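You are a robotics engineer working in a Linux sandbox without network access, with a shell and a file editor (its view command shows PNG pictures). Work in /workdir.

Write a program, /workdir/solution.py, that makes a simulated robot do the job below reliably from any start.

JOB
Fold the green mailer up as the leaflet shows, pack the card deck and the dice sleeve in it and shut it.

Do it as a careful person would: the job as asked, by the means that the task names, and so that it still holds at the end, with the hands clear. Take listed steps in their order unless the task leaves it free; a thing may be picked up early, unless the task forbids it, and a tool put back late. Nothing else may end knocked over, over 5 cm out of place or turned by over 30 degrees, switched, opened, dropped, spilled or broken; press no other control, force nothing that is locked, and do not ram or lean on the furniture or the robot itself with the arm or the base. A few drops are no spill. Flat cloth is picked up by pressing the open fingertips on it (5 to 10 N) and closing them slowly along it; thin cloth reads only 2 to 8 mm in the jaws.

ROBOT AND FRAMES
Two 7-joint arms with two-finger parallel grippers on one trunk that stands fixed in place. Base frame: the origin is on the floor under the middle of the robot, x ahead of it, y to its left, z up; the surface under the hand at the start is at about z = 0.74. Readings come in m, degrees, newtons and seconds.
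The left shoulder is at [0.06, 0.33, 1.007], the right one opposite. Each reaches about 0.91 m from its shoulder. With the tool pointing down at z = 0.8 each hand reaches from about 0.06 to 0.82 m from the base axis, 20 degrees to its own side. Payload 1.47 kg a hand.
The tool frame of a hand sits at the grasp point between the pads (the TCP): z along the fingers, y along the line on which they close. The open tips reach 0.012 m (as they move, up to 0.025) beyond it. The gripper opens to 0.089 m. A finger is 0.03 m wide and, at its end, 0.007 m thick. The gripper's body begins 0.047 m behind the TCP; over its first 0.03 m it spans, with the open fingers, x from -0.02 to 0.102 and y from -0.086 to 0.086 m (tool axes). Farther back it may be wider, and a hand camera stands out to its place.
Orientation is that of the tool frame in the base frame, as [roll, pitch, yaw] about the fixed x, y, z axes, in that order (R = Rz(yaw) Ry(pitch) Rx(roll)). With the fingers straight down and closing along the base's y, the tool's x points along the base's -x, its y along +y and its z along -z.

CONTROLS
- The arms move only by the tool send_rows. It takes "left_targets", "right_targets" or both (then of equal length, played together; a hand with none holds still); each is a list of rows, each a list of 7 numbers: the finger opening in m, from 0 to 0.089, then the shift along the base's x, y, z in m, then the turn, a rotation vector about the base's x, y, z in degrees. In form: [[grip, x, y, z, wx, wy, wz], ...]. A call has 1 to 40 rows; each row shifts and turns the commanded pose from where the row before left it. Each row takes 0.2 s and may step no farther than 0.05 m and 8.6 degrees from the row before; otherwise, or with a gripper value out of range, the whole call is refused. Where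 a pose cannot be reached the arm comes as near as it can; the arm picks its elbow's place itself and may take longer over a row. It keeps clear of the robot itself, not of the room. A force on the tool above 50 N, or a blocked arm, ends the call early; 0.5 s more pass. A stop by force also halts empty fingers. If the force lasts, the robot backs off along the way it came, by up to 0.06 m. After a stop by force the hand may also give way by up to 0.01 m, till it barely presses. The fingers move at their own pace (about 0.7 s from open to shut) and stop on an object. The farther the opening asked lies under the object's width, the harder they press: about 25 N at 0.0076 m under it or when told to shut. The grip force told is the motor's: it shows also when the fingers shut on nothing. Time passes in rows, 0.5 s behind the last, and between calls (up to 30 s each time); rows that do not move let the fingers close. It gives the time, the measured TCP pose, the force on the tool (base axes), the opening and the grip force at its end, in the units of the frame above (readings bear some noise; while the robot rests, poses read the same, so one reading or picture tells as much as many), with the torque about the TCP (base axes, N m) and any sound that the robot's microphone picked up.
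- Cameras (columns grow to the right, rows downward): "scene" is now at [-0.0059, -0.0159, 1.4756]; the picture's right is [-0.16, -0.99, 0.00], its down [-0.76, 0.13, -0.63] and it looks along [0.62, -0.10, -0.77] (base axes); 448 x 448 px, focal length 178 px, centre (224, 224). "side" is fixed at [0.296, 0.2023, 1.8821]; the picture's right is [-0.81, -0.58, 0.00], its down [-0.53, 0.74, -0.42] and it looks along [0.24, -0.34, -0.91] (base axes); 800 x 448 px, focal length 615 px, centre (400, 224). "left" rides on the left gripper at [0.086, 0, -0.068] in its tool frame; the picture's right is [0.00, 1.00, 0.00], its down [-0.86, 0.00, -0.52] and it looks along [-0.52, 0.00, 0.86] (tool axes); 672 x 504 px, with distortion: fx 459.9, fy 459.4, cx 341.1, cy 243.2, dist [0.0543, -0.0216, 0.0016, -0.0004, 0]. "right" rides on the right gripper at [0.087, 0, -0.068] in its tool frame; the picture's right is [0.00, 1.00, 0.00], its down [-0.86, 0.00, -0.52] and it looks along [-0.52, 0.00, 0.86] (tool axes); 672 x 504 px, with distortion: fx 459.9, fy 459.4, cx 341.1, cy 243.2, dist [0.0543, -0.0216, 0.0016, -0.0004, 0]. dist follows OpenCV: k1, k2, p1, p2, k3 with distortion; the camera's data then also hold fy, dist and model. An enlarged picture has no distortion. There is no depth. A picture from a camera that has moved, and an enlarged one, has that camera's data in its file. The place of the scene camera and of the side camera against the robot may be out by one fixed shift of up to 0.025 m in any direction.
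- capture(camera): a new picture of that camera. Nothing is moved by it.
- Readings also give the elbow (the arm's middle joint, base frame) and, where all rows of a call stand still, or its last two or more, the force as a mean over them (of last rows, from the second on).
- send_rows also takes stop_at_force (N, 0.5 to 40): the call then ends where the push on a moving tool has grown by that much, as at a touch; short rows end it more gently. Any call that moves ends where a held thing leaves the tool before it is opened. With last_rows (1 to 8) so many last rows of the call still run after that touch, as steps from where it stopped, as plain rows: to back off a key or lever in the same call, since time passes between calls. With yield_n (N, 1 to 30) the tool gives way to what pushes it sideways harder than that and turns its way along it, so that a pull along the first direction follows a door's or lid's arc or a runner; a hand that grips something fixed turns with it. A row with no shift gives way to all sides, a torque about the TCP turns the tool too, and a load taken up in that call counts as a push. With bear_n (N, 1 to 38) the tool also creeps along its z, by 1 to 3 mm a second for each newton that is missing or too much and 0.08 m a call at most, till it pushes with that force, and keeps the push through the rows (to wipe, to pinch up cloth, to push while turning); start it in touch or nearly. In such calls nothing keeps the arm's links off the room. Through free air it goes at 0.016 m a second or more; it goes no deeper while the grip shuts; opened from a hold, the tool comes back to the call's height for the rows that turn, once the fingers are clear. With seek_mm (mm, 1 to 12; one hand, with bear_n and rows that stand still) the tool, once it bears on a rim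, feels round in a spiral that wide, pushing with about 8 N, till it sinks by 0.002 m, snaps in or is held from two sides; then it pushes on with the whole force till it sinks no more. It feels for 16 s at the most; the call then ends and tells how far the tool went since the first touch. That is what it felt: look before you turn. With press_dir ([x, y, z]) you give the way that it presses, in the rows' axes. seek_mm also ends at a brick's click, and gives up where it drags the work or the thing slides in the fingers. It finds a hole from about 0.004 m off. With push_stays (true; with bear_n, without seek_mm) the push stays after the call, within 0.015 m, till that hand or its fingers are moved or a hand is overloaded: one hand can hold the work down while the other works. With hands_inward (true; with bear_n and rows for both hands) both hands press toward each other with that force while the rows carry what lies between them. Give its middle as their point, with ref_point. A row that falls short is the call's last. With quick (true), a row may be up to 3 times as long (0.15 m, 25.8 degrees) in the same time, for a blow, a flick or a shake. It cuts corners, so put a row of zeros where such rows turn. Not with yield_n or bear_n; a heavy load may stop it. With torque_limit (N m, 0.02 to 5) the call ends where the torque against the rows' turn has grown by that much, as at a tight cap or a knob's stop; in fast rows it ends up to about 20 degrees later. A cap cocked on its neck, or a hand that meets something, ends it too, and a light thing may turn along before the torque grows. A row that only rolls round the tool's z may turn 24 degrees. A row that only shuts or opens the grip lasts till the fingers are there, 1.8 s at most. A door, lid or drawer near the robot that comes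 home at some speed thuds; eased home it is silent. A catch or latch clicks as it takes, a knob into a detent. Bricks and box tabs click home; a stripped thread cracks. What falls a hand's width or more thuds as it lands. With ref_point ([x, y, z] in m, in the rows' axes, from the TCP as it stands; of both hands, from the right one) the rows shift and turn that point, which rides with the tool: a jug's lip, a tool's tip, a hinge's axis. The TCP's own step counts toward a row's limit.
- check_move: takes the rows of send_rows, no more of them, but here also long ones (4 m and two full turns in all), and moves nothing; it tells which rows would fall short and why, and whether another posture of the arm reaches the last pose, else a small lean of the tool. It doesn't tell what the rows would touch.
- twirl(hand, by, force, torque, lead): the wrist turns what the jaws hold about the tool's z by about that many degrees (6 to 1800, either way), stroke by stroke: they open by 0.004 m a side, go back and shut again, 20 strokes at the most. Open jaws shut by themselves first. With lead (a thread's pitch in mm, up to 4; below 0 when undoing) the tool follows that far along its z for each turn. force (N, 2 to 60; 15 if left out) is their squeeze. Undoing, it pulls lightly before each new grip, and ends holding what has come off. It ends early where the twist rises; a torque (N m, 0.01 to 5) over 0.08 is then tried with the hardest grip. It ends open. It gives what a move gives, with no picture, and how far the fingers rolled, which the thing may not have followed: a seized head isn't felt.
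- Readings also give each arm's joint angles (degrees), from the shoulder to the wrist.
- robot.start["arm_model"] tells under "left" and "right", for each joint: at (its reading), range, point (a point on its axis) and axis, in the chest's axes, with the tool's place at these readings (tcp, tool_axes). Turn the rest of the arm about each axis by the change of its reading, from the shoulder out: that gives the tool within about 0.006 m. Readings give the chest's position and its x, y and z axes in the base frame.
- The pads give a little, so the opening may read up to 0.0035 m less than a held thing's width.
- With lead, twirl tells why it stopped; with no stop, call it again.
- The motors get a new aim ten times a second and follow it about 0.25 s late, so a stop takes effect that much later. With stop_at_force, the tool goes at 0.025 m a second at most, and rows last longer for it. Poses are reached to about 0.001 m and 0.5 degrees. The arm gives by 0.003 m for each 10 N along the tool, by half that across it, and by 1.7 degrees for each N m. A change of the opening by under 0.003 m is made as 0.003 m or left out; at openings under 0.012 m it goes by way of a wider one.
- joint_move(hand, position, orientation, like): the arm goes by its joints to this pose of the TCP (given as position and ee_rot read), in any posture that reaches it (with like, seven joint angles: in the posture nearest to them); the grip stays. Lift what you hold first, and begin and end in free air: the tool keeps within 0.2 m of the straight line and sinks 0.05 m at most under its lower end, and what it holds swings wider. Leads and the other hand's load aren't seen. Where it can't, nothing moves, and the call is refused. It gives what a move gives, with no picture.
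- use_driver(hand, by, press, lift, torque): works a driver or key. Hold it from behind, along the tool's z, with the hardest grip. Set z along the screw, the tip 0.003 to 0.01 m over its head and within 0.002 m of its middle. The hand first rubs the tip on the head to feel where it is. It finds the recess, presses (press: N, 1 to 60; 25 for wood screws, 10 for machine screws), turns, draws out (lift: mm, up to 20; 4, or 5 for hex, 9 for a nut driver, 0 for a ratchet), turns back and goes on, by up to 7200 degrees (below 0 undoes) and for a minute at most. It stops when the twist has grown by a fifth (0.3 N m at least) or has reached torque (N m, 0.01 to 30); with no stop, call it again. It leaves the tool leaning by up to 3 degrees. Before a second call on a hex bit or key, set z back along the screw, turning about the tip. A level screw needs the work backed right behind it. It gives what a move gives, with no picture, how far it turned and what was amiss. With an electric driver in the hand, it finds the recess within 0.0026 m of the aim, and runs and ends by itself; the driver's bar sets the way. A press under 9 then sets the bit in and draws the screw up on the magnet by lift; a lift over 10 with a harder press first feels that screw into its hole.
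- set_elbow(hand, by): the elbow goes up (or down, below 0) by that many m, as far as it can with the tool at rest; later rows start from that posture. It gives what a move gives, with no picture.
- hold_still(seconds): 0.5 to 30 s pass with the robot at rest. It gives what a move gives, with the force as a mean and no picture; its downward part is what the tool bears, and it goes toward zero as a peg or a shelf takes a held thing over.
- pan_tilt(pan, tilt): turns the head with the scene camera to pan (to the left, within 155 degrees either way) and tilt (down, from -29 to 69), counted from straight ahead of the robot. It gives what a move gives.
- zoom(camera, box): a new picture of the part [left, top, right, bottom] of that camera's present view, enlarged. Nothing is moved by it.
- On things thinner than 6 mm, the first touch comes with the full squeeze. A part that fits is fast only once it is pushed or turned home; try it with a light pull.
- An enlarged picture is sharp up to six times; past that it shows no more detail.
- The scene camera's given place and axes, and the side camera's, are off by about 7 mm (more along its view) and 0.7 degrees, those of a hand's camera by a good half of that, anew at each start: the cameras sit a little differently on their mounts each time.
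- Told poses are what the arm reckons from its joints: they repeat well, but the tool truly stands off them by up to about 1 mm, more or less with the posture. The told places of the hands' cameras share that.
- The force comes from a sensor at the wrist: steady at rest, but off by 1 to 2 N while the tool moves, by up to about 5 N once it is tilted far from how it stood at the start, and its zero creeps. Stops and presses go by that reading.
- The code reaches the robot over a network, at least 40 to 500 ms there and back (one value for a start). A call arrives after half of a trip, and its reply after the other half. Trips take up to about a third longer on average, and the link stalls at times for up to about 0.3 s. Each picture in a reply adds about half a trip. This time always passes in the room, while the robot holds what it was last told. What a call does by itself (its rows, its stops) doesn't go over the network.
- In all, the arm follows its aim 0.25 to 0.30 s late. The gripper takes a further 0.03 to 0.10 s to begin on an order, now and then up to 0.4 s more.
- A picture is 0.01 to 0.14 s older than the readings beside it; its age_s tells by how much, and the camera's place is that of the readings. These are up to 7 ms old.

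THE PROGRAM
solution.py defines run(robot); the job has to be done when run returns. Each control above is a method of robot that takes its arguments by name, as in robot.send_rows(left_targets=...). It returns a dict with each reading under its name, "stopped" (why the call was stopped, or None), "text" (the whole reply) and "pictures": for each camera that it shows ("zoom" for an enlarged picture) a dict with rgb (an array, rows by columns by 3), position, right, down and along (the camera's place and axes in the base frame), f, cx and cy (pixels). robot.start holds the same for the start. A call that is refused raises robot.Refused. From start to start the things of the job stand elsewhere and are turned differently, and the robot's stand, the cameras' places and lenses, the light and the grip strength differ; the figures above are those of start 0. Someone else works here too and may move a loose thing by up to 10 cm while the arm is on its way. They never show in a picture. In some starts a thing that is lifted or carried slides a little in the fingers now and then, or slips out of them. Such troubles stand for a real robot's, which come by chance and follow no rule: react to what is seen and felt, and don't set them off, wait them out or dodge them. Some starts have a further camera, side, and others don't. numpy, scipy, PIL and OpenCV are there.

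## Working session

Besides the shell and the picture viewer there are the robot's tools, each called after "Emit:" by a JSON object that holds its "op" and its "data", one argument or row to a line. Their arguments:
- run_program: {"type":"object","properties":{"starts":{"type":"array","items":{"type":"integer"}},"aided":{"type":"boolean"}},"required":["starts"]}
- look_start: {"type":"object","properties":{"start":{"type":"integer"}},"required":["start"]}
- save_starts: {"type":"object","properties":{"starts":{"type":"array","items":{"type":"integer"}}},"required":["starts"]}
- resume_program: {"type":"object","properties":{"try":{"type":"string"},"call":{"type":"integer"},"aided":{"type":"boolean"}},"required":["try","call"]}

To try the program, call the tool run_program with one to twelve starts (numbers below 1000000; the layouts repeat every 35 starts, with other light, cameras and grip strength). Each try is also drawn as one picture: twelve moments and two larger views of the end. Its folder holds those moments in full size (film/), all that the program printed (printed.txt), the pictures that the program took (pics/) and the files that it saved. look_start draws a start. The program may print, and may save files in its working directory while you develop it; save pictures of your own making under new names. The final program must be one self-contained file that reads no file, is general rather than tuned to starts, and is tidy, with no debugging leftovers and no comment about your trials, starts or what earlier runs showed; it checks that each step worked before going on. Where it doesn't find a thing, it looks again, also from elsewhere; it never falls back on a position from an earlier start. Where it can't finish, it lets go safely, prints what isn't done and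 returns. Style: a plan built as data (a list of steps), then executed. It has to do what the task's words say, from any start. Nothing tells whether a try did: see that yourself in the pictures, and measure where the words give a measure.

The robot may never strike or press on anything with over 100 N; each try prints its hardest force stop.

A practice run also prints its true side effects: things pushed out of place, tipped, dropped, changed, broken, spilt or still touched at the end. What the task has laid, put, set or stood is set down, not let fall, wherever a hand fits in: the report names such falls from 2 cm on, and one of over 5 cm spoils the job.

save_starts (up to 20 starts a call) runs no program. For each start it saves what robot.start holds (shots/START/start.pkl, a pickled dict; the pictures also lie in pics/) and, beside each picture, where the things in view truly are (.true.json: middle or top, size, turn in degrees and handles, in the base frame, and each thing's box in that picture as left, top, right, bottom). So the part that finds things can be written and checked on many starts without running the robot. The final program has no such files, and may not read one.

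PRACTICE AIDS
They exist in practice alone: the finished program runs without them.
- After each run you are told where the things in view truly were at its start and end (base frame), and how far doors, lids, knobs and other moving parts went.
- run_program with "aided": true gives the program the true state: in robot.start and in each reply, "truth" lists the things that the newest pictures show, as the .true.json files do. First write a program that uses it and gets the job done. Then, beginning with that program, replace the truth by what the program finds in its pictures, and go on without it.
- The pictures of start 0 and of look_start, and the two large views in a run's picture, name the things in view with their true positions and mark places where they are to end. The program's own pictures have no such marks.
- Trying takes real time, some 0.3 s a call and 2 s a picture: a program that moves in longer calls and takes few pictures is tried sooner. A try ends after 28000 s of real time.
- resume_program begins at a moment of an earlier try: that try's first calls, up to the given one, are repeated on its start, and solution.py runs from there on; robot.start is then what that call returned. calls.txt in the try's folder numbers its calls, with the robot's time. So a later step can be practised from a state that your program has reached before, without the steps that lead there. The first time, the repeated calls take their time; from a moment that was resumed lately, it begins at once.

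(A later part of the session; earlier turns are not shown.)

```bash
cd /workdir; cat src/a_geo.py src/b_arms.py
```

```text
"""Fold the green mailer, pack the card deck and the dice sleeve in it and shut it.

The card springs back by about half, so each crease is bent well past its goal. The hand cameras
follow the work by laying a hinged model of the blank on its outline. The steps are listed in plan().

Lengths are in mm and angles in degrees; poses are 4x4 matrices in the base frame.
The mailer's own frame lies in the middle of its floor: u to the right, v towards the lid, z up.
A crease's angle is 0 when it lies flat and 90 in the finished box.
A side (LEFT or RIGHT) names a hand as well as that half of the mailer.
"""
import math
import re

import cv2
import numpy as np
from scipy.optimize import least_squares
from scipy.spatial.transform import Rotation

LEFT, RIGHT = -1, 1
SIDES = (LEFT, RIGHT)
NAME = {LEFT: "left", RIGHT: "right"}
TABLE = 740.0   # height of the table's top
CARD = 1.5      # thickness of the card
CREASING = 45   # seconds for which a wall is held bent over, so that it springs back to upright
DOWN, OUTWARD, INWARD, FORWARD = (0, 0, -1), (1, 0, 0), (-1, 0, 0), (0, -1, 0)   # for the mailer's right half


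class Trouble(Exception):
    """A step did not go as planned."""


def require(condition, otherwise):
    if not condition:
        raise Trouble(otherwise)


# ---------------------------------------------------------------- geometry

def sind(a):
    return math.sin(math.radians(a))


def cosd(a):
    return math.cos(math.radians(a))


def lerp(a, b, t):
    return a + (b - a) * t


def wrap(angle, period=360, lowest=None):
    lowest = -period / 2 if lowest is None else lowest
    return (angle - lowest) % period + lowest


def unit(v):
    v = np.asarray(v, float)
    return v / np.linalg.norm(v, axis=-1, keepdims=True)


def pose_of(rotation, place):
    pose = np.eye(4)
    pose[:3, :3], pose[:3, 3] = rotation, place
    return pose


def shift(*by):
    return pose_of(np.eye(3), by)


def turn(axis, angle, through=(0, 0, 0)):
    rotation = cv2.Rodrigues(unit(axis) * math.radians(angle))[0]
    return pose_of(rotation, through - rotation @ through)


def apply(pose, points):
    return np.asarray(points, float) @ pose[:3, :3].T + pose[:3, 3]


def difference(a, b):
    """The shift and the rotation vector that lead from pose a to pose b."""
    return b[:3, 3] - a[:3, 3], Rotation.from_matrix(b[:3, :3] @ a[:3, :3].T).as_rotvec(degrees=True)


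def apart(a, b):
    """Distance and angle between two poses."""
    return tuple(np.linalg.norm(part) for part in difference(a, b))


def between(a, b, t):
    offset, twist = difference(a, b)
    return pose_of(Rotation.from_rotvec(twist * t, degrees=True).as_matrix() @ a[:3, :3], a[:3, 3] + offset * t)


def on_table(x, y, yaw, height=CARD / 2):
    return shift(x, y, TABLE + height) @ turn((0, 0, 1), yaw)


def yaw_of(pose):
    return math.degrees(math.atan2(pose[1, 0], pose[0, 0]))


def facing(side, azimuth):
    """A level direction, given by its azimuth for the left hand."""
    return np.array([cosd(azimuth), -side * sind(azimuth), 0])


def finger_reach(opening):
    """How far the finger tips stand beyond the TCP; they swing on links."""
    return math.sqrt(55 ** 2 - (opening / 2 - 9) ** 2) - 30.6


def tool(at, along, camera, opening=0, across=0, back=0, side=RIGHT):
    """The tool pose with the finger tips at `at`, pointing `along`, the hand camera towards `camera`.

    `across` and `back` pick another point of the jaws to lie there. The arguments are meant
    for the right side; with side=LEFT the pose is mirrored in the plane of the first axis.
    """
    flip = np.array([side, 1, 1])
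    z = unit(flip * along)
    x = unit(flip * camera - z * (flip * camera @ z))
    axes = np.column_stack([x, np.cross(z, x), z])
    return pose_of(axes, flip * at - axes @ (0, side * across, finger_reach(opening) - back))


# ---------------------------------------------------------------- the things

def blank_panels():
    """name -> (parent, point on the crease, direction away from it, outline in the flat blank)."""
    def whole(half):
        return half + [(-u, v) for u, v in half[::-1]]

    panels = {
        "floor": (None, None, None, whole([(91, -53.8), (91, 53.8)])),
        "front": ("floor", (0, -53.8), (0, -1), whole([(88.7, -53.8), (88.7, -115.5), (11, -115.5), (6, -106.5)])),
        "back": ("floor", (0, 53.8), (0, 1), whole([(88.7, 53.8), (88.7, 115.6)])),
        "lid": ("back", (0, 115.6), (0, 1), whole([(82.7, 115.6), (82.7, 220.3)])),
        "tuck": ("lid", (0, 220.3), (0, 1), whole([(78.5, 220.3), (78.5, 257), (75.5, 267), (67.5, 275), (57, 278)])),
    }
    ear = [(88.7, 56), (135, 56), (138.3, 60), (138.3, 98.5), (113, 112.7), (88.7, 114.2)]
    wing = [(82.7, 118.5), (94, 120.6), (108, 128.5), (122, 142), (136.6, 163), (136.6, 197), (82.7, 216.5)]
    for s in SIDES:
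        for name, parent, outline in (
            ("front ear", "front", [(u, -v) for u, v in ear]),
            ("back ear", "back", ear),
            ("outer", "floor", [(91, -54.4), (153.6, -54.4), (153.6, 54.4), (91, 54.4)]),
            ("ridge", ("outer", s), [(153.6, -51.3), (158.1, -51.3), (158.1, 51.3), (153.6, 51.3)]),
            ("inner", ("ridge", s), [(158.1, -51.1), (218.6, -48.4), (218.6, 48.4), (158.1, 51.1)]),
            ("wing", "lid", wing),
        ):
            panels[name, s] = (parent, (s * outline[0][0], 0), (s, 0), [(s * u, v) for u, v in outline])
    return panels


PANELS = blank_panels()


def rim_points(corners, spacing):
    """Points along a flat outline, the same a step further along it, and a step outside it."""
    ends = np.roll(corners, -1, 0)
    sense = np.sign(np.cross(corners, ends)[:, 2].sum())
    points = []
    for a, b in zip(corners, ends):
        count, ahead = int(np.linalg.norm(b - a) / spacing), unit(b - a)
        for k in range(count):
            here = lerp(a, b, (k + 0.5) / count)
            points.append((here, here + ahead, here + sense * np.cross(ahead, (0, 0, 1))))
    return np.array(points).reshape(-1, 3, 3).transpose(1, 0, 2)


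class Mailer:
    """Where the mailer is and how far each of its creases is folded."""
    name, thickness = "mailer", CARD
    faces = {name: np.array([(u, v, 0.0) for u, v in panel[3]]) for name, panel in PANELS.items()}
    rims = {name: rim_points(corners, 6) for name, corners in faces.items()}
    edge = (("green",), ("wood",), ("greenness",))   # colours inside and outside the outline, and what falls across it

    def __init__(self, pose=None, angles=()):
        self.pose, self.locked = pose, set()
        self.angle = {**dict.fromkeys(PANELS, 0.0), **dict(angles)}

    def curled(self, side):
        """Whether a side flap has been rolled and has sprung back."""
        return side not in self.locked and self.angle["inner", side] > 45

    def clues(self):
        """What tells the thing from afar: points in its own frame, the colours due there, and the most they count."""
        flat = Mailer(np.eye(4), self.angle)
        inner = [apply(flat.frame(name), lerp(corners.mean(0), corners, 0.8)) for name, corners in self.faces.items()]
        return [(np.vstack(inner), {"green": 1, "wood": -1}, 1)]

    def frame(self, panel):
        """The pose that takes a panel's points from the flat blank to where they are."""
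        parent, crease, away, _ = PANELS[panel]
        if parent is None:
            return self.pose
        return self.frame(parent) @ turn((away[1], -away[0], 0), self.angle[panel], (*crease, 0))


class Item:
    """A block to be packed, seen by its top; the jaws close across its width, which lies along its own y."""
    thickness = 0

    def __init__(self, name, colour, border, length, width, height):
        self.name, self.colour, self.width, self.height = name, colour, width, height
        self.pose, self.angle, self.seen, self.way_back = on_table(0, 0, 0, 0), {}, False, []
        top = np.array([(1, 1, 1), (-1, 1, 1), (-1, -1, 1), (1, -1, 1)]) * (length / 2, width / 2, height)
        self.faces, self.rims = {"top": top}, {"top": rim_points(top, 4)}
        self.edge = ((border,), ("wood", "green", "purple", "pale"), ("blueness",))

    def clues(self):
        """As for the mailer: its colours on its top, and table or card all round it."""
        top = self.faces["top"]
        inner = np.vstack([lerp(top.mean(0), top, share) for share in (0, 0.3, 0.55, 0.75, 0.9)])
        beside = np.vstack([lerp(top, np.roll(top, -1, 0), share) + gap * unit(top - np.roll(top, 1, 0))
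                            for share in (0.2, 0.5, 0.8) for gap in (5, 12)])
        return [(inner, {"wood": -0.5, "green": -0.5, "purple": -1.5, "red": -1.5, "pale": 0.7, self.colour: 1.5}, 2),
                (inner, {self.colour: 4}, 1),
                (beside, {"wood": 1, "green": 1}, 1)]

    def frame(self, _):
        return self.pose


# ---------------------------------------------------------------- the arms

class Kinematics:
    """One arm's joints, to pick postures from which a motion can be followed."""

    def __init__(self, start, side):
        model = start["arm_model"][NAME[side]]
        chest = pose_of(np.array(start["chest axes"]).T, 1000 * np.array(start["chest position"]))
        self.at, self.limits = np.radians(model["at"]), np.radians(model["range"])
        self.points = apply(chest, 1000 * np.array(model["point"]))
        self.axes = unit(np.array(model["axis"]) @ chest[:3, :3].T)
        tool_axes = Rotation.from_matrix(np.array(model["tool_axes"]).T).as_matrix()
        self.tool = chest @ pose_of(tool_axes, 1000 * np.array(model["tcp"]))
        self.twists = np.zeros((7, 4, 4))
        self.twists[:, :3, :3] = np.cross(np.eye(3), self.axes[:, None])
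        self.twists[:, :3, 3] = np.cross(self.points, self.axes)

    def forward(self, q):
        """For each row of joint angles: the tool pose, the joints' points and their axes."""
        d = (q - self.at)[..., None, None]
        links = np.eye(4) + np.sin(d) * self.twists + (1 - np.cos(d)) * (self.twists @ self.twists)
        for k in range(1, 7):
            links[:, k] = links[:, k - 1] @ links[:, k]
        rotations = links[..., :3, :3]
        points = (rotations @ self.points[..., None])[..., 0] + links[..., :3, 3]
        return links[:, 6] @ self.tool, points, (rotations @ self.axes[..., None])[..., 0]

    def solve(self, goal, q, rounds, free=(1,) * 7):
        """Least-change steps towards a pose; gives the joints and the degrees they have to spare."""
        for _ in range(rounds):
            poses, points, axes = self.forward(q)
            twist = Rotation.from_matrix(goal[:3, :3] @ poses[:, :3, :3].transpose(0, 2, 1)).as_rotvec()
            miss = np.hstack([goal[:3, 3] - poses[:, :3, 3], 300 * twist])
            jac = np.dstack([np.cross(axes, poses[:, None, :3, 3] - points), 300 * axes]) * np.array(free)[:, None]
            step = (jac @ np.linalg.solve(jac.transpose(0, 2, 1) @ jac + 100 * np.eye(6), miss[..., None]))[..., 0]
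            q = q + step * np.minimum(1, 0.4 / (np.abs(step).max(1, keepdims=True) + 1e-9))
        if rounds > 10:
            q = wrap(q, 2 * np.pi)
        forearm = lerp(points[:, 3, None], points[:, 4, None], np.linspace(0, 1, 4)[:, None])
        spare = np.minimum.reduce([
            np.degrees(np.minimum(q - self.limits[:, 0], self.limits[:, 1] - q)).min(1),
            np.degrees(q[:, 3]) - 25,
            np.degrees(q[:, 5]) + 5,
            (np.hypot(forearm[..., 0], forearm[..., 1]).min(1) - 110) / 2,
            (forearm[..., 2].min(1) - TABLE - 80) / 2])
        return q, spare - 10 * np.maximum(np.linalg.norm(miss, axis=1) - 2, 0)

    def posture(self, poses):
        """The joints at the first pose from which the others follow best, and the degrees to spare."""
        wrist = apply(poses[0], (0, 0, -250)) - self.points[0]
        bearing = math.atan2(wrist[1], wrist[0]) * np.sign(self.axes[0, 2])
        q = np.array([(bearing - 0.8 * swing, pitch * (0.1 + 0.2 * abs(swing)), swing, 1.8, 0, 1.2, 0)
                      for pitch in (1, -2) for swing in np.radians(np.arange(-75, 76, 15))])
        q, _ = self.solve(poses[0], q, 25, free=(1, 1, 0, 1, 1, 1, 1))
        first, spare = self.solve(poses[0], q, 20)
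        q = first
        for a, b in zip(poses, poses[1:]):
            distance, angle = apart(a, b)
            count = 1 + int(distance / 50 + angle / 10)
            for k in range(1, count + 1):
                q, now = self.solve(between(a, b, k / count), q, 4)
                spare = np.minimum(spare, now)
        best = np.argmax(np.minimum(spare, 30) - 3 * abs(first[:, 2]))
        return np.degrees(first[best]), spare[best]


class Arms:
    """Moves the hands to absolute poses and keeps their latest readings."""
    HIGH = 1070

    def __init__(self, robot):
        self.robot, self.reply, self.clicks = robot, robot.start, 0
        self.kinematics = {s: Kinematics(robot.start, s) for s in SIDES}
        self.aim = {s: self.pose(s) for s in SIDES}
        self.grip = {s: min(89, self.opening(s)) for s in SIDES}

    def reading(self, side, name):
        return np.array(self.reply[f"{NAME[side]}_{name}"])

    def pose(self, side):
        rotation = Rotation.from_euler("xyz", self.reading(side, "ee_rot"), degrees=True)
        return pose_of(rotation.as_matrix(), 1000 * self.reading(side, "position"))

    def opening(self, side):
        return 1000 * float(self.reading(side, "opening"))

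    def push(self, side):
        """The upward force on the tool."""
        return self.reading(side, "force")[2]

    def divided(self, frames, step):
        """The frames with as many between them as keep each step short."""
        last, parts = dict(self.aim), []
        for frame in frames:
            gaps = np.array([apart(last[s], pose) for s, (pose, _) in frame.items()])
            count = max(1, math.ceil(np.max(gaps / (step, 7)) - 1e-6))
            parts += [{s: (between(last[s], pose, k / count), opening) for s, (pose, opening) in frame.items()}
                      for k in range(1, count + 1)]
            last.update({s: pose for s, (pose, _) in frame.items()})
        return parts

    def play(self, frames, step=30, hold=0, touch=None):
        """Runs through frames, each {side: (pose, opening or None)}; with touch, ends at that force."""
        frames = frames + frames[-1:] * hold
        options = {"stop_at_force": touch} if touch else {}
        while frames:
            frames = self.divided(frames, step)
            rows, done = {s: [] for s in frames[0]}, 40
            for frame in frames[:done]:
                for s, (pose, opening) in frame.items():
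                    offset, twist = difference(self.aim[s], pose)
                    self.aim[s], self.grip[s] = pose, self.grip[s] if opening is None else opening
                    rows[s].append(np.r_[self.grip[s] / 1000, offset / 1000, twist].round(7).tolist())
            self.reply = self.robot.send_rows(**{f"{NAME[s]}_targets": rows[s] for s in rows}, **options)
            self.clicks += self.reply["text"].count("click")
            stopped = self.reply["stopped"]
            if stopped or any("reach" in key for key in self.reply):
                missed = max(apart(self.aim[s], self.pose(s))[0] for s in rows)
                self.aim.update({s: self.pose(s) for s in rows})
                # Lifting off a panel also counts as losing a held thing; a true loss shows in the jaws' width.
                emptied = re.search(r"row (\d+).*left the tool", stopped or "")
                if emptied:
                    done = min(int(emptied[1]), len(frames) - 1)
                elif stopped and touch:
                    return
                else:
                    require(not stopped and missed < 15, stopped or "a pose is out of reach")
            frames = frames[done:]

    def go(self, side, *poses, opening=None, **how):
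        self.play([{side: (pose, opening)} for pose in poses], **how)

    def trace(self, side, *marks, **how):
        """Goes through marks, each a pose with its opening."""
        self.play([{side: mark} for mark in marks], **how)

    def jaws(self, side, opening):
        """Sets the jaws and tells how wide they then are."""
        self.go(side, self.aim[side], opening=opening, hold=2)
        return self.opening(side)

    def wait(self, seconds):
        for _ in range(seconds // 15):
            self.reply = self.robot.hold_still(seconds=15)

    def back_off(self, side, distance):
        self.go(side, self.aim[side] @ shift(0, 0, -distance))

    def relieve(self, side, keep=0):
        """Takes the strain off an arm that presses down, all but `keep` newtons."""
        place = self.pose(side)[:3, 3] - (0, 0, 0.6 * keep)
        self.go(side, pose_of(self.aim[side][:3, :3], place), step=3, hold=1)

    def aloft(self, side, pose):
        """The pose lifted clear of everything on the table, and drawn in if that is too far out."""
        pose = shift(0, 0, max(0, self.HIGH - pose[2, 3])) @ pose
        out = (apply(pose, (0, 0, -200)) - self.kinematics[side].points[0]) * (1, 1, 0)
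        return shift(*-unit(out) * max(0, np.linalg.norm(out) - 590)) @ pose

    def rise(self, side):
        if self.aim[side][2, 3] < self.HIGH - 20:
            self.go(side, self.aloft(side, self.aim[side]), step=45)

    def swing(self, side, goal, *then, opening=None):
        """Goes to goal by way of the free air, where it sets its jaws and takes a posture fit for the poses after."""
        self.rise(side)
        if opening is not None and opening != self.grip[side]:
            self.jaws(side, opening)
        above = self.aloft(side, goal)
        joints, _ = self.kinematics[side].posture([above, goal, *then])
        self.reply = self.robot.joint_move(
            hand=NAME[side], position=(above[:3, 3] / 1000).tolist(), like=joints.tolist(),
            orientation=Rotation.from_matrix(above[:3, :3]).as_euler("xyz", degrees=True).tolist())
        self.aim[side] = self.pose(side) if self.reply["stopped"] else above
        require(not self.reply["stopped"], self.reply["stopped"])
        if goal[2, 3] < above[2, 3]:
            self.go(side, goal, step=45)
```

```bash
cd /workdir; cat src/c_eyes.py src/d_job.py src/f_run.py
```

```text
# ---------------------------------------------------------------- the eyes

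class View:
    """A picture without distortion, its camera, and what colour each of its pixels has."""

    def __init__(self, camera, picture, mounts):
        self.camera, self.mounts = camera, mounts
        self.told = pose_of(np.column_stack([picture[axis] for axis in ("right", "down", "along")]),
                            1000 * np.array(picture["position"]))
        self.lens = np.array([(picture["f"], 0, picture["cx"] - 0.5),
                              (0, picture.get("fy", picture["f"]), picture["cy"] - 0.5), (0, 0, 1)])
        rgb = picture["rgb"].astype(np.float32)
        if picture.get("dist") is not None:
            rgb = cv2.undistort(rgb, self.lens, np.array(picture["dist"], float))
        rgb = cv2.GaussianBlur(rgb, (0, 0), 0.7)
        r, g, b = np.log(rgb + 4).transpose(2, 0, 1)
        warm, yellow = r - g, g - b
        table = (abs(warm - 0.28) < 0.14) & (abs(yellow - 0.45) < 0.14)
        if table.mean() > 0.03:   # the wood's known hue tells the colour cast
            warm, yellow = warm - np.median(warm[table]) + 0.26, yellow - np.median(yellow[table]) + 0.42
        masks = {"green": (warm < -0.12) & (yellow > 0.08),
                 "wood": (warm > 0.1) & (warm < 0.6) & (yellow > 0.26),
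                 "purple": (yellow < -0.04) & (abs(warm) < 0.3) & (b > 3),
                 "red": (warm > 0.32) & (yellow < 0.26) & (warm > yellow + 0.15) & (r > 3.5)}
        masks["pale"] = ~np.any(list(masks.values()), 0) & (g > np.median(g) - 0.2)
        self.maps = {name: mask.astype(np.float32) for name, mask in masks.items()}
        self.maps.update(greenness=rgb[..., 1] - rgb[..., 0], blueness=rgb[..., 2].copy(), shade=g.copy(), warmth=warm)

    def pose(self):
        """Where the camera truly stood, as far as its mount is known."""
        return self.told @ self.mounts.get(self.camera, np.eye(4))

    def project(self, points):
        """The pixels at which points of the base frame show."""
        pose = self.pose()
        rays = (points - pose[:3, 3]) @ (pose[:3, :3] @ self.lens.T)
        return rays[..., :2] / np.maximum(rays[..., 2:], 1)

    def sample(self, name, pixels):
        """The values of a map, or of a named one, at a table of pixels; 0 outside the picture."""
        image = self.maps[name] if isinstance(name, str) else name
        return cv2.remap(image, pixels.astype(np.float32), None, cv2.INTER_LINEAR)

    def profiles(self, name, pixels, normals, reach):
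        """A map's values across edges, a row for each, in steps of half a pixel."""
        return self.sample(name, pixels[:, None] + normals[:, None] * np.arange(-reach, reach + 0.1, 0.5)[:, None])


def rims(thing, view, faces=None):
    """Points on the edges of a thing's faces: their pixels and outward directions in the view."""
    pixels, normals = [], []
    for face in faces or thing.faces:
        frame = thing.frame(face)
        lift = np.sign((view.pose()[:3, 3] - frame[:3, 3]) @ frame[:3, 2]) * thing.thickness / 2
        here, ahead, outside = view.project(apply(frame, thing.rims[face] + (0, 0, lift)))
        across = unit((ahead - here) @ [(0, 1), (-1, 0)] + 1e-9)
        pixels.append(here)
        normals.append(across * np.sign(np.sum(across * (outside - here), 1, keepdims=True)))
    return np.vstack(pixels), np.vstack(normals)


def match_outline(thing, view, reach):
    """Looks for a thing's outline up to `reach` pixels from where it should be.

    Gives the rim points that were found, their normals, their places along these, and
    how many points could have been found.
    """
    pixels, normals = rims(thing, view)
    cover = np.zeros_like(view.maps["wood"])
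    for face, corners in thing.faces.items():
        cv2.fillPoly(cover, [np.int32(view.project(apply(thing.frame(face), corners)).round())], 1.0)
    inward = view.profiles(np.ones_like(cover), pixels, normals, 4).min(1) > 0.9
    free = inward & (view.profiles(cover, pixels, normals, 4)[:, -3:].max(1) < 0.1)
    inside, outside, signal = (sum(view.profiles(name, pixels, normals, reach + 3) for name in names)
                               for names in thing.edge)
    fall = signal[:, 5:-7] - signal[:, 7:-5]
    fall = fall * (inside[:, :-12] > 0.5) * (outside[:, 12:] > 0.5)
    nearest = fall * np.exp(-np.linspace(-1, 1, fall.shape[1]) ** 2 / 2)
    peak, rows = nearest.argmax(1), np.arange(len(fall))
    found = free & (fall[rows, peak] > 3) & (peak > 0) & (peak < fall.shape[1] - 1)
    near = np.clip(peak[:, None] + np.arange(-3, 4), 0, fall.shape[1] - 1)
    weight = np.maximum(fall[rows[:, None], near] - fall[rows, peak, None] / 2, 1e-6)
    offset = (weight * near).sum(1) / weight.sum(1) / 2 - reach
    clear = free & (np.maximum(inside, outside)[:, [0, -1]].min(1) > 0.5)
    return found, normals[found], (np.sum(pixels * normals, 1) + offset)[found], np.sum(clear | found)


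def agreement(thing, view):
    """The share of a thing's outline that shows where it should."""
    found, _, _, clear = match_outline(thing, view, 4)
    return (found.sum() + 1) / (clear + 1)


def fit(thing, views, creases=(), learn=False):
    """Lays a thing's model on its outline in the views, by moving it over the table and bending
    the given creases, and tells how well it then fits. Mounts that are not known yet give way too."""
    pose, angles, mounts = thing.pose, dict(thing.angle), views[0].mounts
    cameras = sorted({view.camera for view in views} - set(mounts))
    spread = np.array([30, 30, 15] + [4] * len(creases) + [4, 4, 4, 0.4, 0.4, 0.4] * len(cameras))

    def misfit(scaled):
        values = scaled * spread
        thing.pose = pose @ shift(*values[:2], 0) @ turn((0, 0, 1), values[2])
        thing.angle.update({crease: angles[crease] + bend for crease, bend in zip(creases, values[3:])})
        for camera, mount in zip(cameras, values[3 + len(creases):].reshape(-1, 6)):
            mounts[camera] = pose_of(Rotation.from_rotvec(mount[3:], degrees=True).as_matrix(), mount[:3])
        return np.concatenate([np.sum(rims(thing, view)[0][found] * normals, 1) - places
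                               for view, (found, normals, places, _) in zip(views, matches)] + [scaled])

    scaled = np.zeros(len(spread))
    for reach in (20, 12, 7, 4, 4):
        matches = [match_outline(thing, view, reach) for view in views]
        scaled = least_squares(misfit, scaled, loss="cauchy", f_scale=reach / 5, max_nfev=6).x
        misses = misfit(scaled)[:-len(scaled)]
    for camera in () if learn else cameras:
        del mounts[camera]
    return np.sum(abs(misses) < 2.5) / max(sum(match[3] for match in matches), 25)


def search(thing, views, xs, ys, yaws):
    """The likeliest of the given places for a thing by the colours in the views, each with its score."""
    height = thing.pose[2, 3] - TABLE
    places = np.array([(x, y, 0) for x in xs for y in ys])[:, None]
    scores = np.zeros((len(yaws), len(places)))
    for view in views:
        for points, colours, most in thing.clues():
            suits = cv2.blur(sum(weight * view.maps[name] for name, weight in colours.items()), (3, 3))
            for row, yaw in zip(scores, yaws):
                pixels = view.project(places + apply(on_table(0, 0, yaw, height), points))
                row += np.minimum(view.sample(suits, pixels).mean(1), most)
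    best = scores.max(1)
    peaks = np.flatnonzero((best >= np.roll(best, 1)) & (best >= np.roll(best, -1)))
    return [(on_table(*places[scores[k].argmax(), 0, :2], yaws[k], height), best[k] / len(views))
            for k in sorted(peaks, key=lambda k: -best[k])[:6]]


def gauge(mailer, views, crease):
    """Sets a crease to the angle at which the edges of its panels show best in the views."""
    panels = [panel for panel in PANELS if crease in (panel, PANELS[panel][0])]
    most = {"front": 94, "back": 94, "lid": 60, ("outer", LEFT): 90, ("outer", RIGHT): 90}.get(crease, 126)
    choices = [{crease: angle} for angle in range(-12, most + 1, 2)]
    if crease[0] == "outer" and crease[1] not in mailer.locked:
        panels.append(("inner", crease[1]))
        choices = [{crease: angle, panels[-1]: curl} for angle in range(0, 90, 5) for curl in range(0, 130, 10)]

    def contrast(angles):
        mailer.angle.update(angles)
        total = 0
        for view in views:
            pixels, normals = rims(mailer, view, panels)
            steps = [np.ptp(view.profiles(name, pixels, normals, 1.5), axis=1) for name in ("shade", "warmth")]
            total += np.minimum(sum(steps), 0.6).mean() - view.profiles("wood", pixels, normals, 4)[:, 0].mean()
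        return total

    mailer.angle.update(max(choices, key=contrast))


def gauge_lid(mailer, views):
    """Sets a lid that is nearly shut to the angle at which two views show its print in the same place."""
    grid = np.array([[(u, v, -CARD / 2) for u in range(-75, 76, 2)] for v in range(122, 214, 2)])

    def likeness(angle):
        points = apply(Mailer(mailer.pose, {**mailer.angle, "lid": angle}).frame("lid"), grid)
        return np.corrcoef([view.sample("shade", view.project(points)).ravel() for view in views])[0, 1]

    angle = max(range(50, 98), key=likeness)
    if likeness(angle) > 0.7:
        mailer.angle["lid"] = angle
    else:
        gauge(mailer, views, "lid")


def locate_mailer(mailer, views, area, creases=()):
    """Finds the mailer where it is thought to be, or else within the area; gauges the given creases."""
    pose, angles = mailer.pose, mailer.angle

    def fits_from(guess):
        mailer.pose, mailer.angle = guess, dict(angles)
        if creases:
            fit(mailer, views)
        for crease in creases:
            if crease == "lid" and len(views) > 1:
                gauge_lid(mailer, views)
            else:
                gauge(mailer, views, crease)
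        loose = [crease for crease in ("front", "back") if mailer.angle[crease] > 20]
        if "back" in loose and mailer.angle["lid"] < 50:
            loose.append("lid")
        loose += [(panel, s) for s in SIDES if mailer.curled(s) for panel in ("outer", "inner")]
        for _ in range(3):
            before, quality = mailer.pose, fit(mailer, views, loose)
            if max(apart(before, mailer.pose)) < 3:
                break
        if quality > 0.68:
            return True
        mailer.pose, mailer.angle = pose, angles
        return False

    yaws = yaw_of(pose) + (np.arange(-80, 81, 5) if angles["back"] > 20 else np.arange(-180, 180, 6))
    return fits_from(pose) or any(fits_from(guess) for guess, _ in search(mailer, views, *area, yaws))


def locate_item(item, views, area, close=True):
    """Finds an item within the area by its colours and, from close by, exactly by its outline."""
    before = item.pose
    item.pose, score = search(item, views, *area, np.arange(0, 180, 6))[0]
    if score + (fit(item, views) if close else 0.5) > 2.45:
        return True
    item.pose = before
    return False


def around(pose, radius, step):
    """An area to search: the x and the y of its places."""
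    return [centre + np.arange(-radius, radius + 1, step) for centre in pose[:2, 3]]


def table_edge(views):
    """How far ahead the table's front edge lies; None if it does not show."""
    xs = np.arange(180, 520.0)
    grid = np.array([[(x, y, TABLE) for x in xs] for y in range(-500, 500, 5)])
    votes = np.zeros(len(xs))
    for view in views:
        pixels = view.project(grid)
        wood = view.sample("wood", pixels)
        floor = view.sample(1 - view.maps["wood"] - view.maps["green"], pixels)
        beyond, before = (cv2.blur(part, (24, 1), anchor=(anchor, 0)) for part, anchor in ((wood, 0), (floor, 23)))
        votes += np.sum((beyond * before) ** 4, 0)
    return xs[votes.argmax()] if votes.max() > 8 else None


class Eyes:
    """Takes views, corrected by what is known of how the cameras sit on their mounts."""

    def __init__(self, robot):
        self.robot, self.mounts = robot, {}

    def view(self, camera):
        return View(camera, self.robot.capture(camera=camera)["pictures"][camera], self.mounts)

# ---------------------------------------------------------------- the job

HOME = on_table(510, 0, -90)   # where both hands reach the mailer well for packing and shutting


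class Job:
    """The robot, what it knows of the things, and what its hands hold."""

    def __init__(self, robot):
        self.arms, self.eyes = Arms(robot), Eyes(robot)
        self.mailer = Mailer(HOME)
        self.deck = Item("card deck", "purple", "purple", 91, 59, 19)
        self.dice = Item("dice sleeve", "red", "pale", 104, 26, 22)
        self.edge = None                      # x of the table's front edge
        self.holds = {}                       # side -> the panel or the item in that hand
        self.sight, self.sighted = [], None   # the latest views, and the last move before them

    def pinch(self, side, what, least=1.0, most=4.0, opening=0):
        """Shuts the jaws gently and tells by their width whether they hold what they should."""
        for stage in (most + 12, most + 4):
            if stage < self.arms.grip[side] - 3:
                self.arms.jaws(side, stage)
        width = self.arms.jaws(side, opening)
        require(least < width < most, f"the {NAME[side]} hand shut to {width:.1f} mm and missed its hold")
        self.holds[side] = what

    def let_go(self, *sides):
        """Opens and withdraws the given hands, or all that hold the card."""
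        for side in sides or list(self.holds):
            self.arms.jaws(side, 28)
            del self.holds[side]
            self.arms.back_off(side, 70)

    def glide(self, angles=None, pose=None, **how):
        """Folds and moves the mailer by the hands that hold it, each riding on its panel."""
        mailer, arms, angles = self.mailer, self.arms, angles or {}
        seats = {s: np.linalg.inv(mailer.frame(panel)) @ arms.aim[s] for s, panel in self.holds.items()}
        start, before = mailer.pose, dict(mailer.angle)
        distance, twist = apart(start, start if pose is None else pose)
        count = math.ceil(max(1, distance / 12, twist / 3, *(abs(a - before[p]) / 6 for p, a in angles.items())))
        frames = []
        for t in np.arange(1, count + 1) / count:
            mailer.pose = start if pose is None else between(start, pose, t)
            mailer.angle.update({panel: lerp(before[panel], angle, t) for panel, angle in angles.items()})
            frames.append({s: (mailer.frame(panel) @ seats[s], None) for s, panel in self.holds.items()})
        arms.play(frames, **how)
        require(all(arms.opening(s) > 1 for s in self.holds), "the card slipped out of the fingers")

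    def lookout(self, side, away=160):
        """The pose from which a hand's camera sees the whole mailer from its side."""
        x, y = self.mailer.pose[:2, 3]
        return self.arms.aloft(side, tool((x, y - side * away, TABLE), DOWN, (0, -side, 0)))

    def stand_by(self, side):
        """Parks a hand high up on its own side."""
        goal = self.lookout(side, 330)
        if apart(self.arms.aim[side], goal)[1] < 1:
            self.arms.go(side, goal, step=45)
        else:
            self.arms.swing(side, goal)

    def free_hands(self):
        """The hands that hold nothing, the lower one first."""
        return sorted((s for s in SIDES if s not in self.holds), key=lambda s: self.arms.aim[s][2, 3])

    def view_from(self, side, pose):
        """A view from about that pose, with the fingers opened out of the picture."""
        if max(apart(self.arms.aim[side], pose)) > 25:
            self.arms.swing(side, pose)
        if self.arms.grip[side] < 80:
            self.arms.jaws(side, 89)
        return self.eyes.view(NAME[side])

    def vantages(self):
        """Views of the table from one place after another, each with the area that it is searched in."""
        table = (self.edge + np.arange(0, 420, 8), np.arange(-600, 601, 7))
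        for side in self.free_hands():
            self.stand_by(side)
        yield [self.eyes.view("scene")], table
        for side in self.free_hands():
            for y, outward in ((330, 1), (200, -1)):
                pose = tool((self.edge + 200, -side * y, TABLE), DOWN, (0, -side * outward, 0))
                yield [self.view_from(side, self.arms.aloft(side, pose))], table
            self.stand_by(side)

    def look(self, *creases):
        """Finds the mailer with the cameras of the free hands, and gauges the given creases."""
        mailer, vantages = self.mailer, self.vantages()
        if self.sighted is self.arms.reply and not creases:
            return self.sight
        for _ in range(4):
            expected = mailer.pose
            self.sight = [self.view_from(side, self.lookout(side)) for side in self.free_hands()]
            if locate_mailer(mailer, self.sight, around(expected, 130, 10), creases):
                if apart(expected, mailer.pose)[0] < 50:
                    self.sighted = self.arms.reply
                    return self.sight
            elif not any(locate_mailer(mailer, views, area, creases) for views, area in vantages):
                break
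        raise Trouble("the mailer is not to be found")

    def confirm(self, side):
        """Makes sure with a hand's camera that the mailer is still where it was seen."""
        require(agreement(self.mailer, self.eyes.view(NAME[side])) > 0.6, "the mailer has moved")

    def stand_clear(self):
        """Puts down or lets go what the hands hold, and takes them up and away."""
        arms = self.arms
        for side in sorted(SIDES, key=lambda s: s in self.holds):
            held = self.holds.pop(side, None)
            if isinstance(held, Item) and arms.opening(side) > held.width - 8:
                arms.go(side, shift(0, 0, 20) @ arms.aim[side], *held.way_back)
                arms.go(side, shift(0, 0, -42) @ arms.aim[side], step=5, touch=7)
            if arms.aim[side][2, 3] < arms.HIGH - 20:
                arms.relieve(side)
                if held or arms.opening(side) > arms.grip[side] + 1:
                    arms.jaws(side, min(89, arms.opening(side) + 20))
                arms.back_off(side, 70)
        for side in self.free_hands():
            self.stand_by(side)
        self.sighted = None


def survey(job):
    """Finds the table's edge and the blank: roughly with the head's camera, then with the hands'."""
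    job.eyes.robot.pan_tilt(pan=0, tilt=55)
    for side in sorted(SIDES, key=lambda s: -s * job.arms.aim[s][1, 3]):
        job.stand_by(side)
    scene = [job.eyes.view("scene")]
    job.edge = table_edge(scene) or table_edge([job.eyes.view(NAME[side]) for side in SIDES])
    require(job.edge, "the table's edge is not to be found")
    locate_mailer(job.mailer, scene, (job.edge + np.arange(50, 400, 15), np.arange(-400, 401, 15)))
    job.edge = table_edge(job.look()) or job.edge


def calibrate(job):
    """Learns how the hand cameras sit on their mounts, from views all round the flat blank."""
    job.look()
    views, (x, y) = [], job.mailer.pose[:2, 3]
    for side in SIDES:
        job.stand_by(-side)
        for ahead, aside, azimuth in ((150, 60, 25), (20, 170, 90), (-60, 40, -140)):
            pose = tool((x + ahead, y - side * aside, TABLE), DOWN, facing(side, azimuth))
            views.append(job.view_from(side, job.arms.aloft(side, pose)))
    fit(job.mailer, views, learn=True)
    if min(agreement(job.mailer, view) for view in views) < 0.6:
        job.eyes.mounts.clear()
        raise Trouble("the views of the blank do not agree")
    job.edge = table_edge(views) or job.edge


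# ---------------------------------------------------------------- the plan

def plan(job):
    """The steps in their order: (what it does, action, its arguments, the angles that creases must then have)."""
    def ears(side):
        return {("front ear", side): (70, 112), ("back ear", side): (70, 112)}

    return [
        ("find the blank", survey, (), {}),
        ("put the card deck aside", clear_away, (job.deck,), {}),
        ("put the dice sleeve aside", clear_away, (job.dice,), {}),
        ("slide the blank to the table's edge", drag_to_edge, (), {}),
        ("calibrate the hand cameras", calibrate, (), {}),
        ("fold up the front wall", fold_front, (), {"front": (82, 100)}),
        ("fold up the back wall", fold_back, (), {"back": (60, 105)}),
        ("fold in the right ears", fold_ears, (RIGHT,), ears(RIGHT)),
        ("fold in the left ears", fold_ears, (LEFT,), ears(LEFT)),
        ("roll in the right side wall", roll_side, (RIGHT,), {("outer", RIGHT): (84, 96)}),
        ("roll in the left side wall", roll_side, (LEFT,), {("outer", LEFT): (84, 96)}),
        ("pack the card deck", pack, (job.deck,), {}),
        ("pack the dice sleeve", pack, (job.dice,), {}),
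        ("fold the wings and the tuck", fold_flaps, (), FLAPS),
        ("keep the dice sleeve clear of the wings", settle, (job.dice, reach_under_tuck), {}),
        ("shut the lid", shut_lid, (), {"lid": (66, 96)}),
        ("press the lid home", press_lid, (), {"lid": (88, 96)}),
    ]


def carry_out(job, action, arguments, angles, again):
    """Does one step and checks it; a step that is done again starts from a new look."""
    if again:
        job.stand_clear()
        if action is not survey:
            job.look(*angles)
    action(job, *arguments)
    job.let_go()
    if angles:
        job.look(*angles)
    for crease, (least, most) in angles.items():
        require(least <= job.mailer.angle[crease] <= most, f"a crease stands at {job.mailer.angle[crease]:.0f} degrees")


def run(robot):
    job = Job(robot)
    steps, failures = plan(job), 0
    mishaps = (Trouble, robot.Refused, ValueError, cv2.error)
    while steps and failures < 4:
        name, *step = steps[0]
        try:
            carry_out(job, *step, again=failures > 0)
            steps, failures = steps[1:], 0
        except mishaps as trouble:
            print(f"Could not {name}: {trouble}")
            failures += 1
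    try:
        job.stand_clear()
    except mishaps as trouble:
        print(f"Could not take the hands clear: {trouble}")
    print("Not done: " + "; ".join(step[0] for step in steps) if steps else "The mailer is folded, packed and shut.")
```

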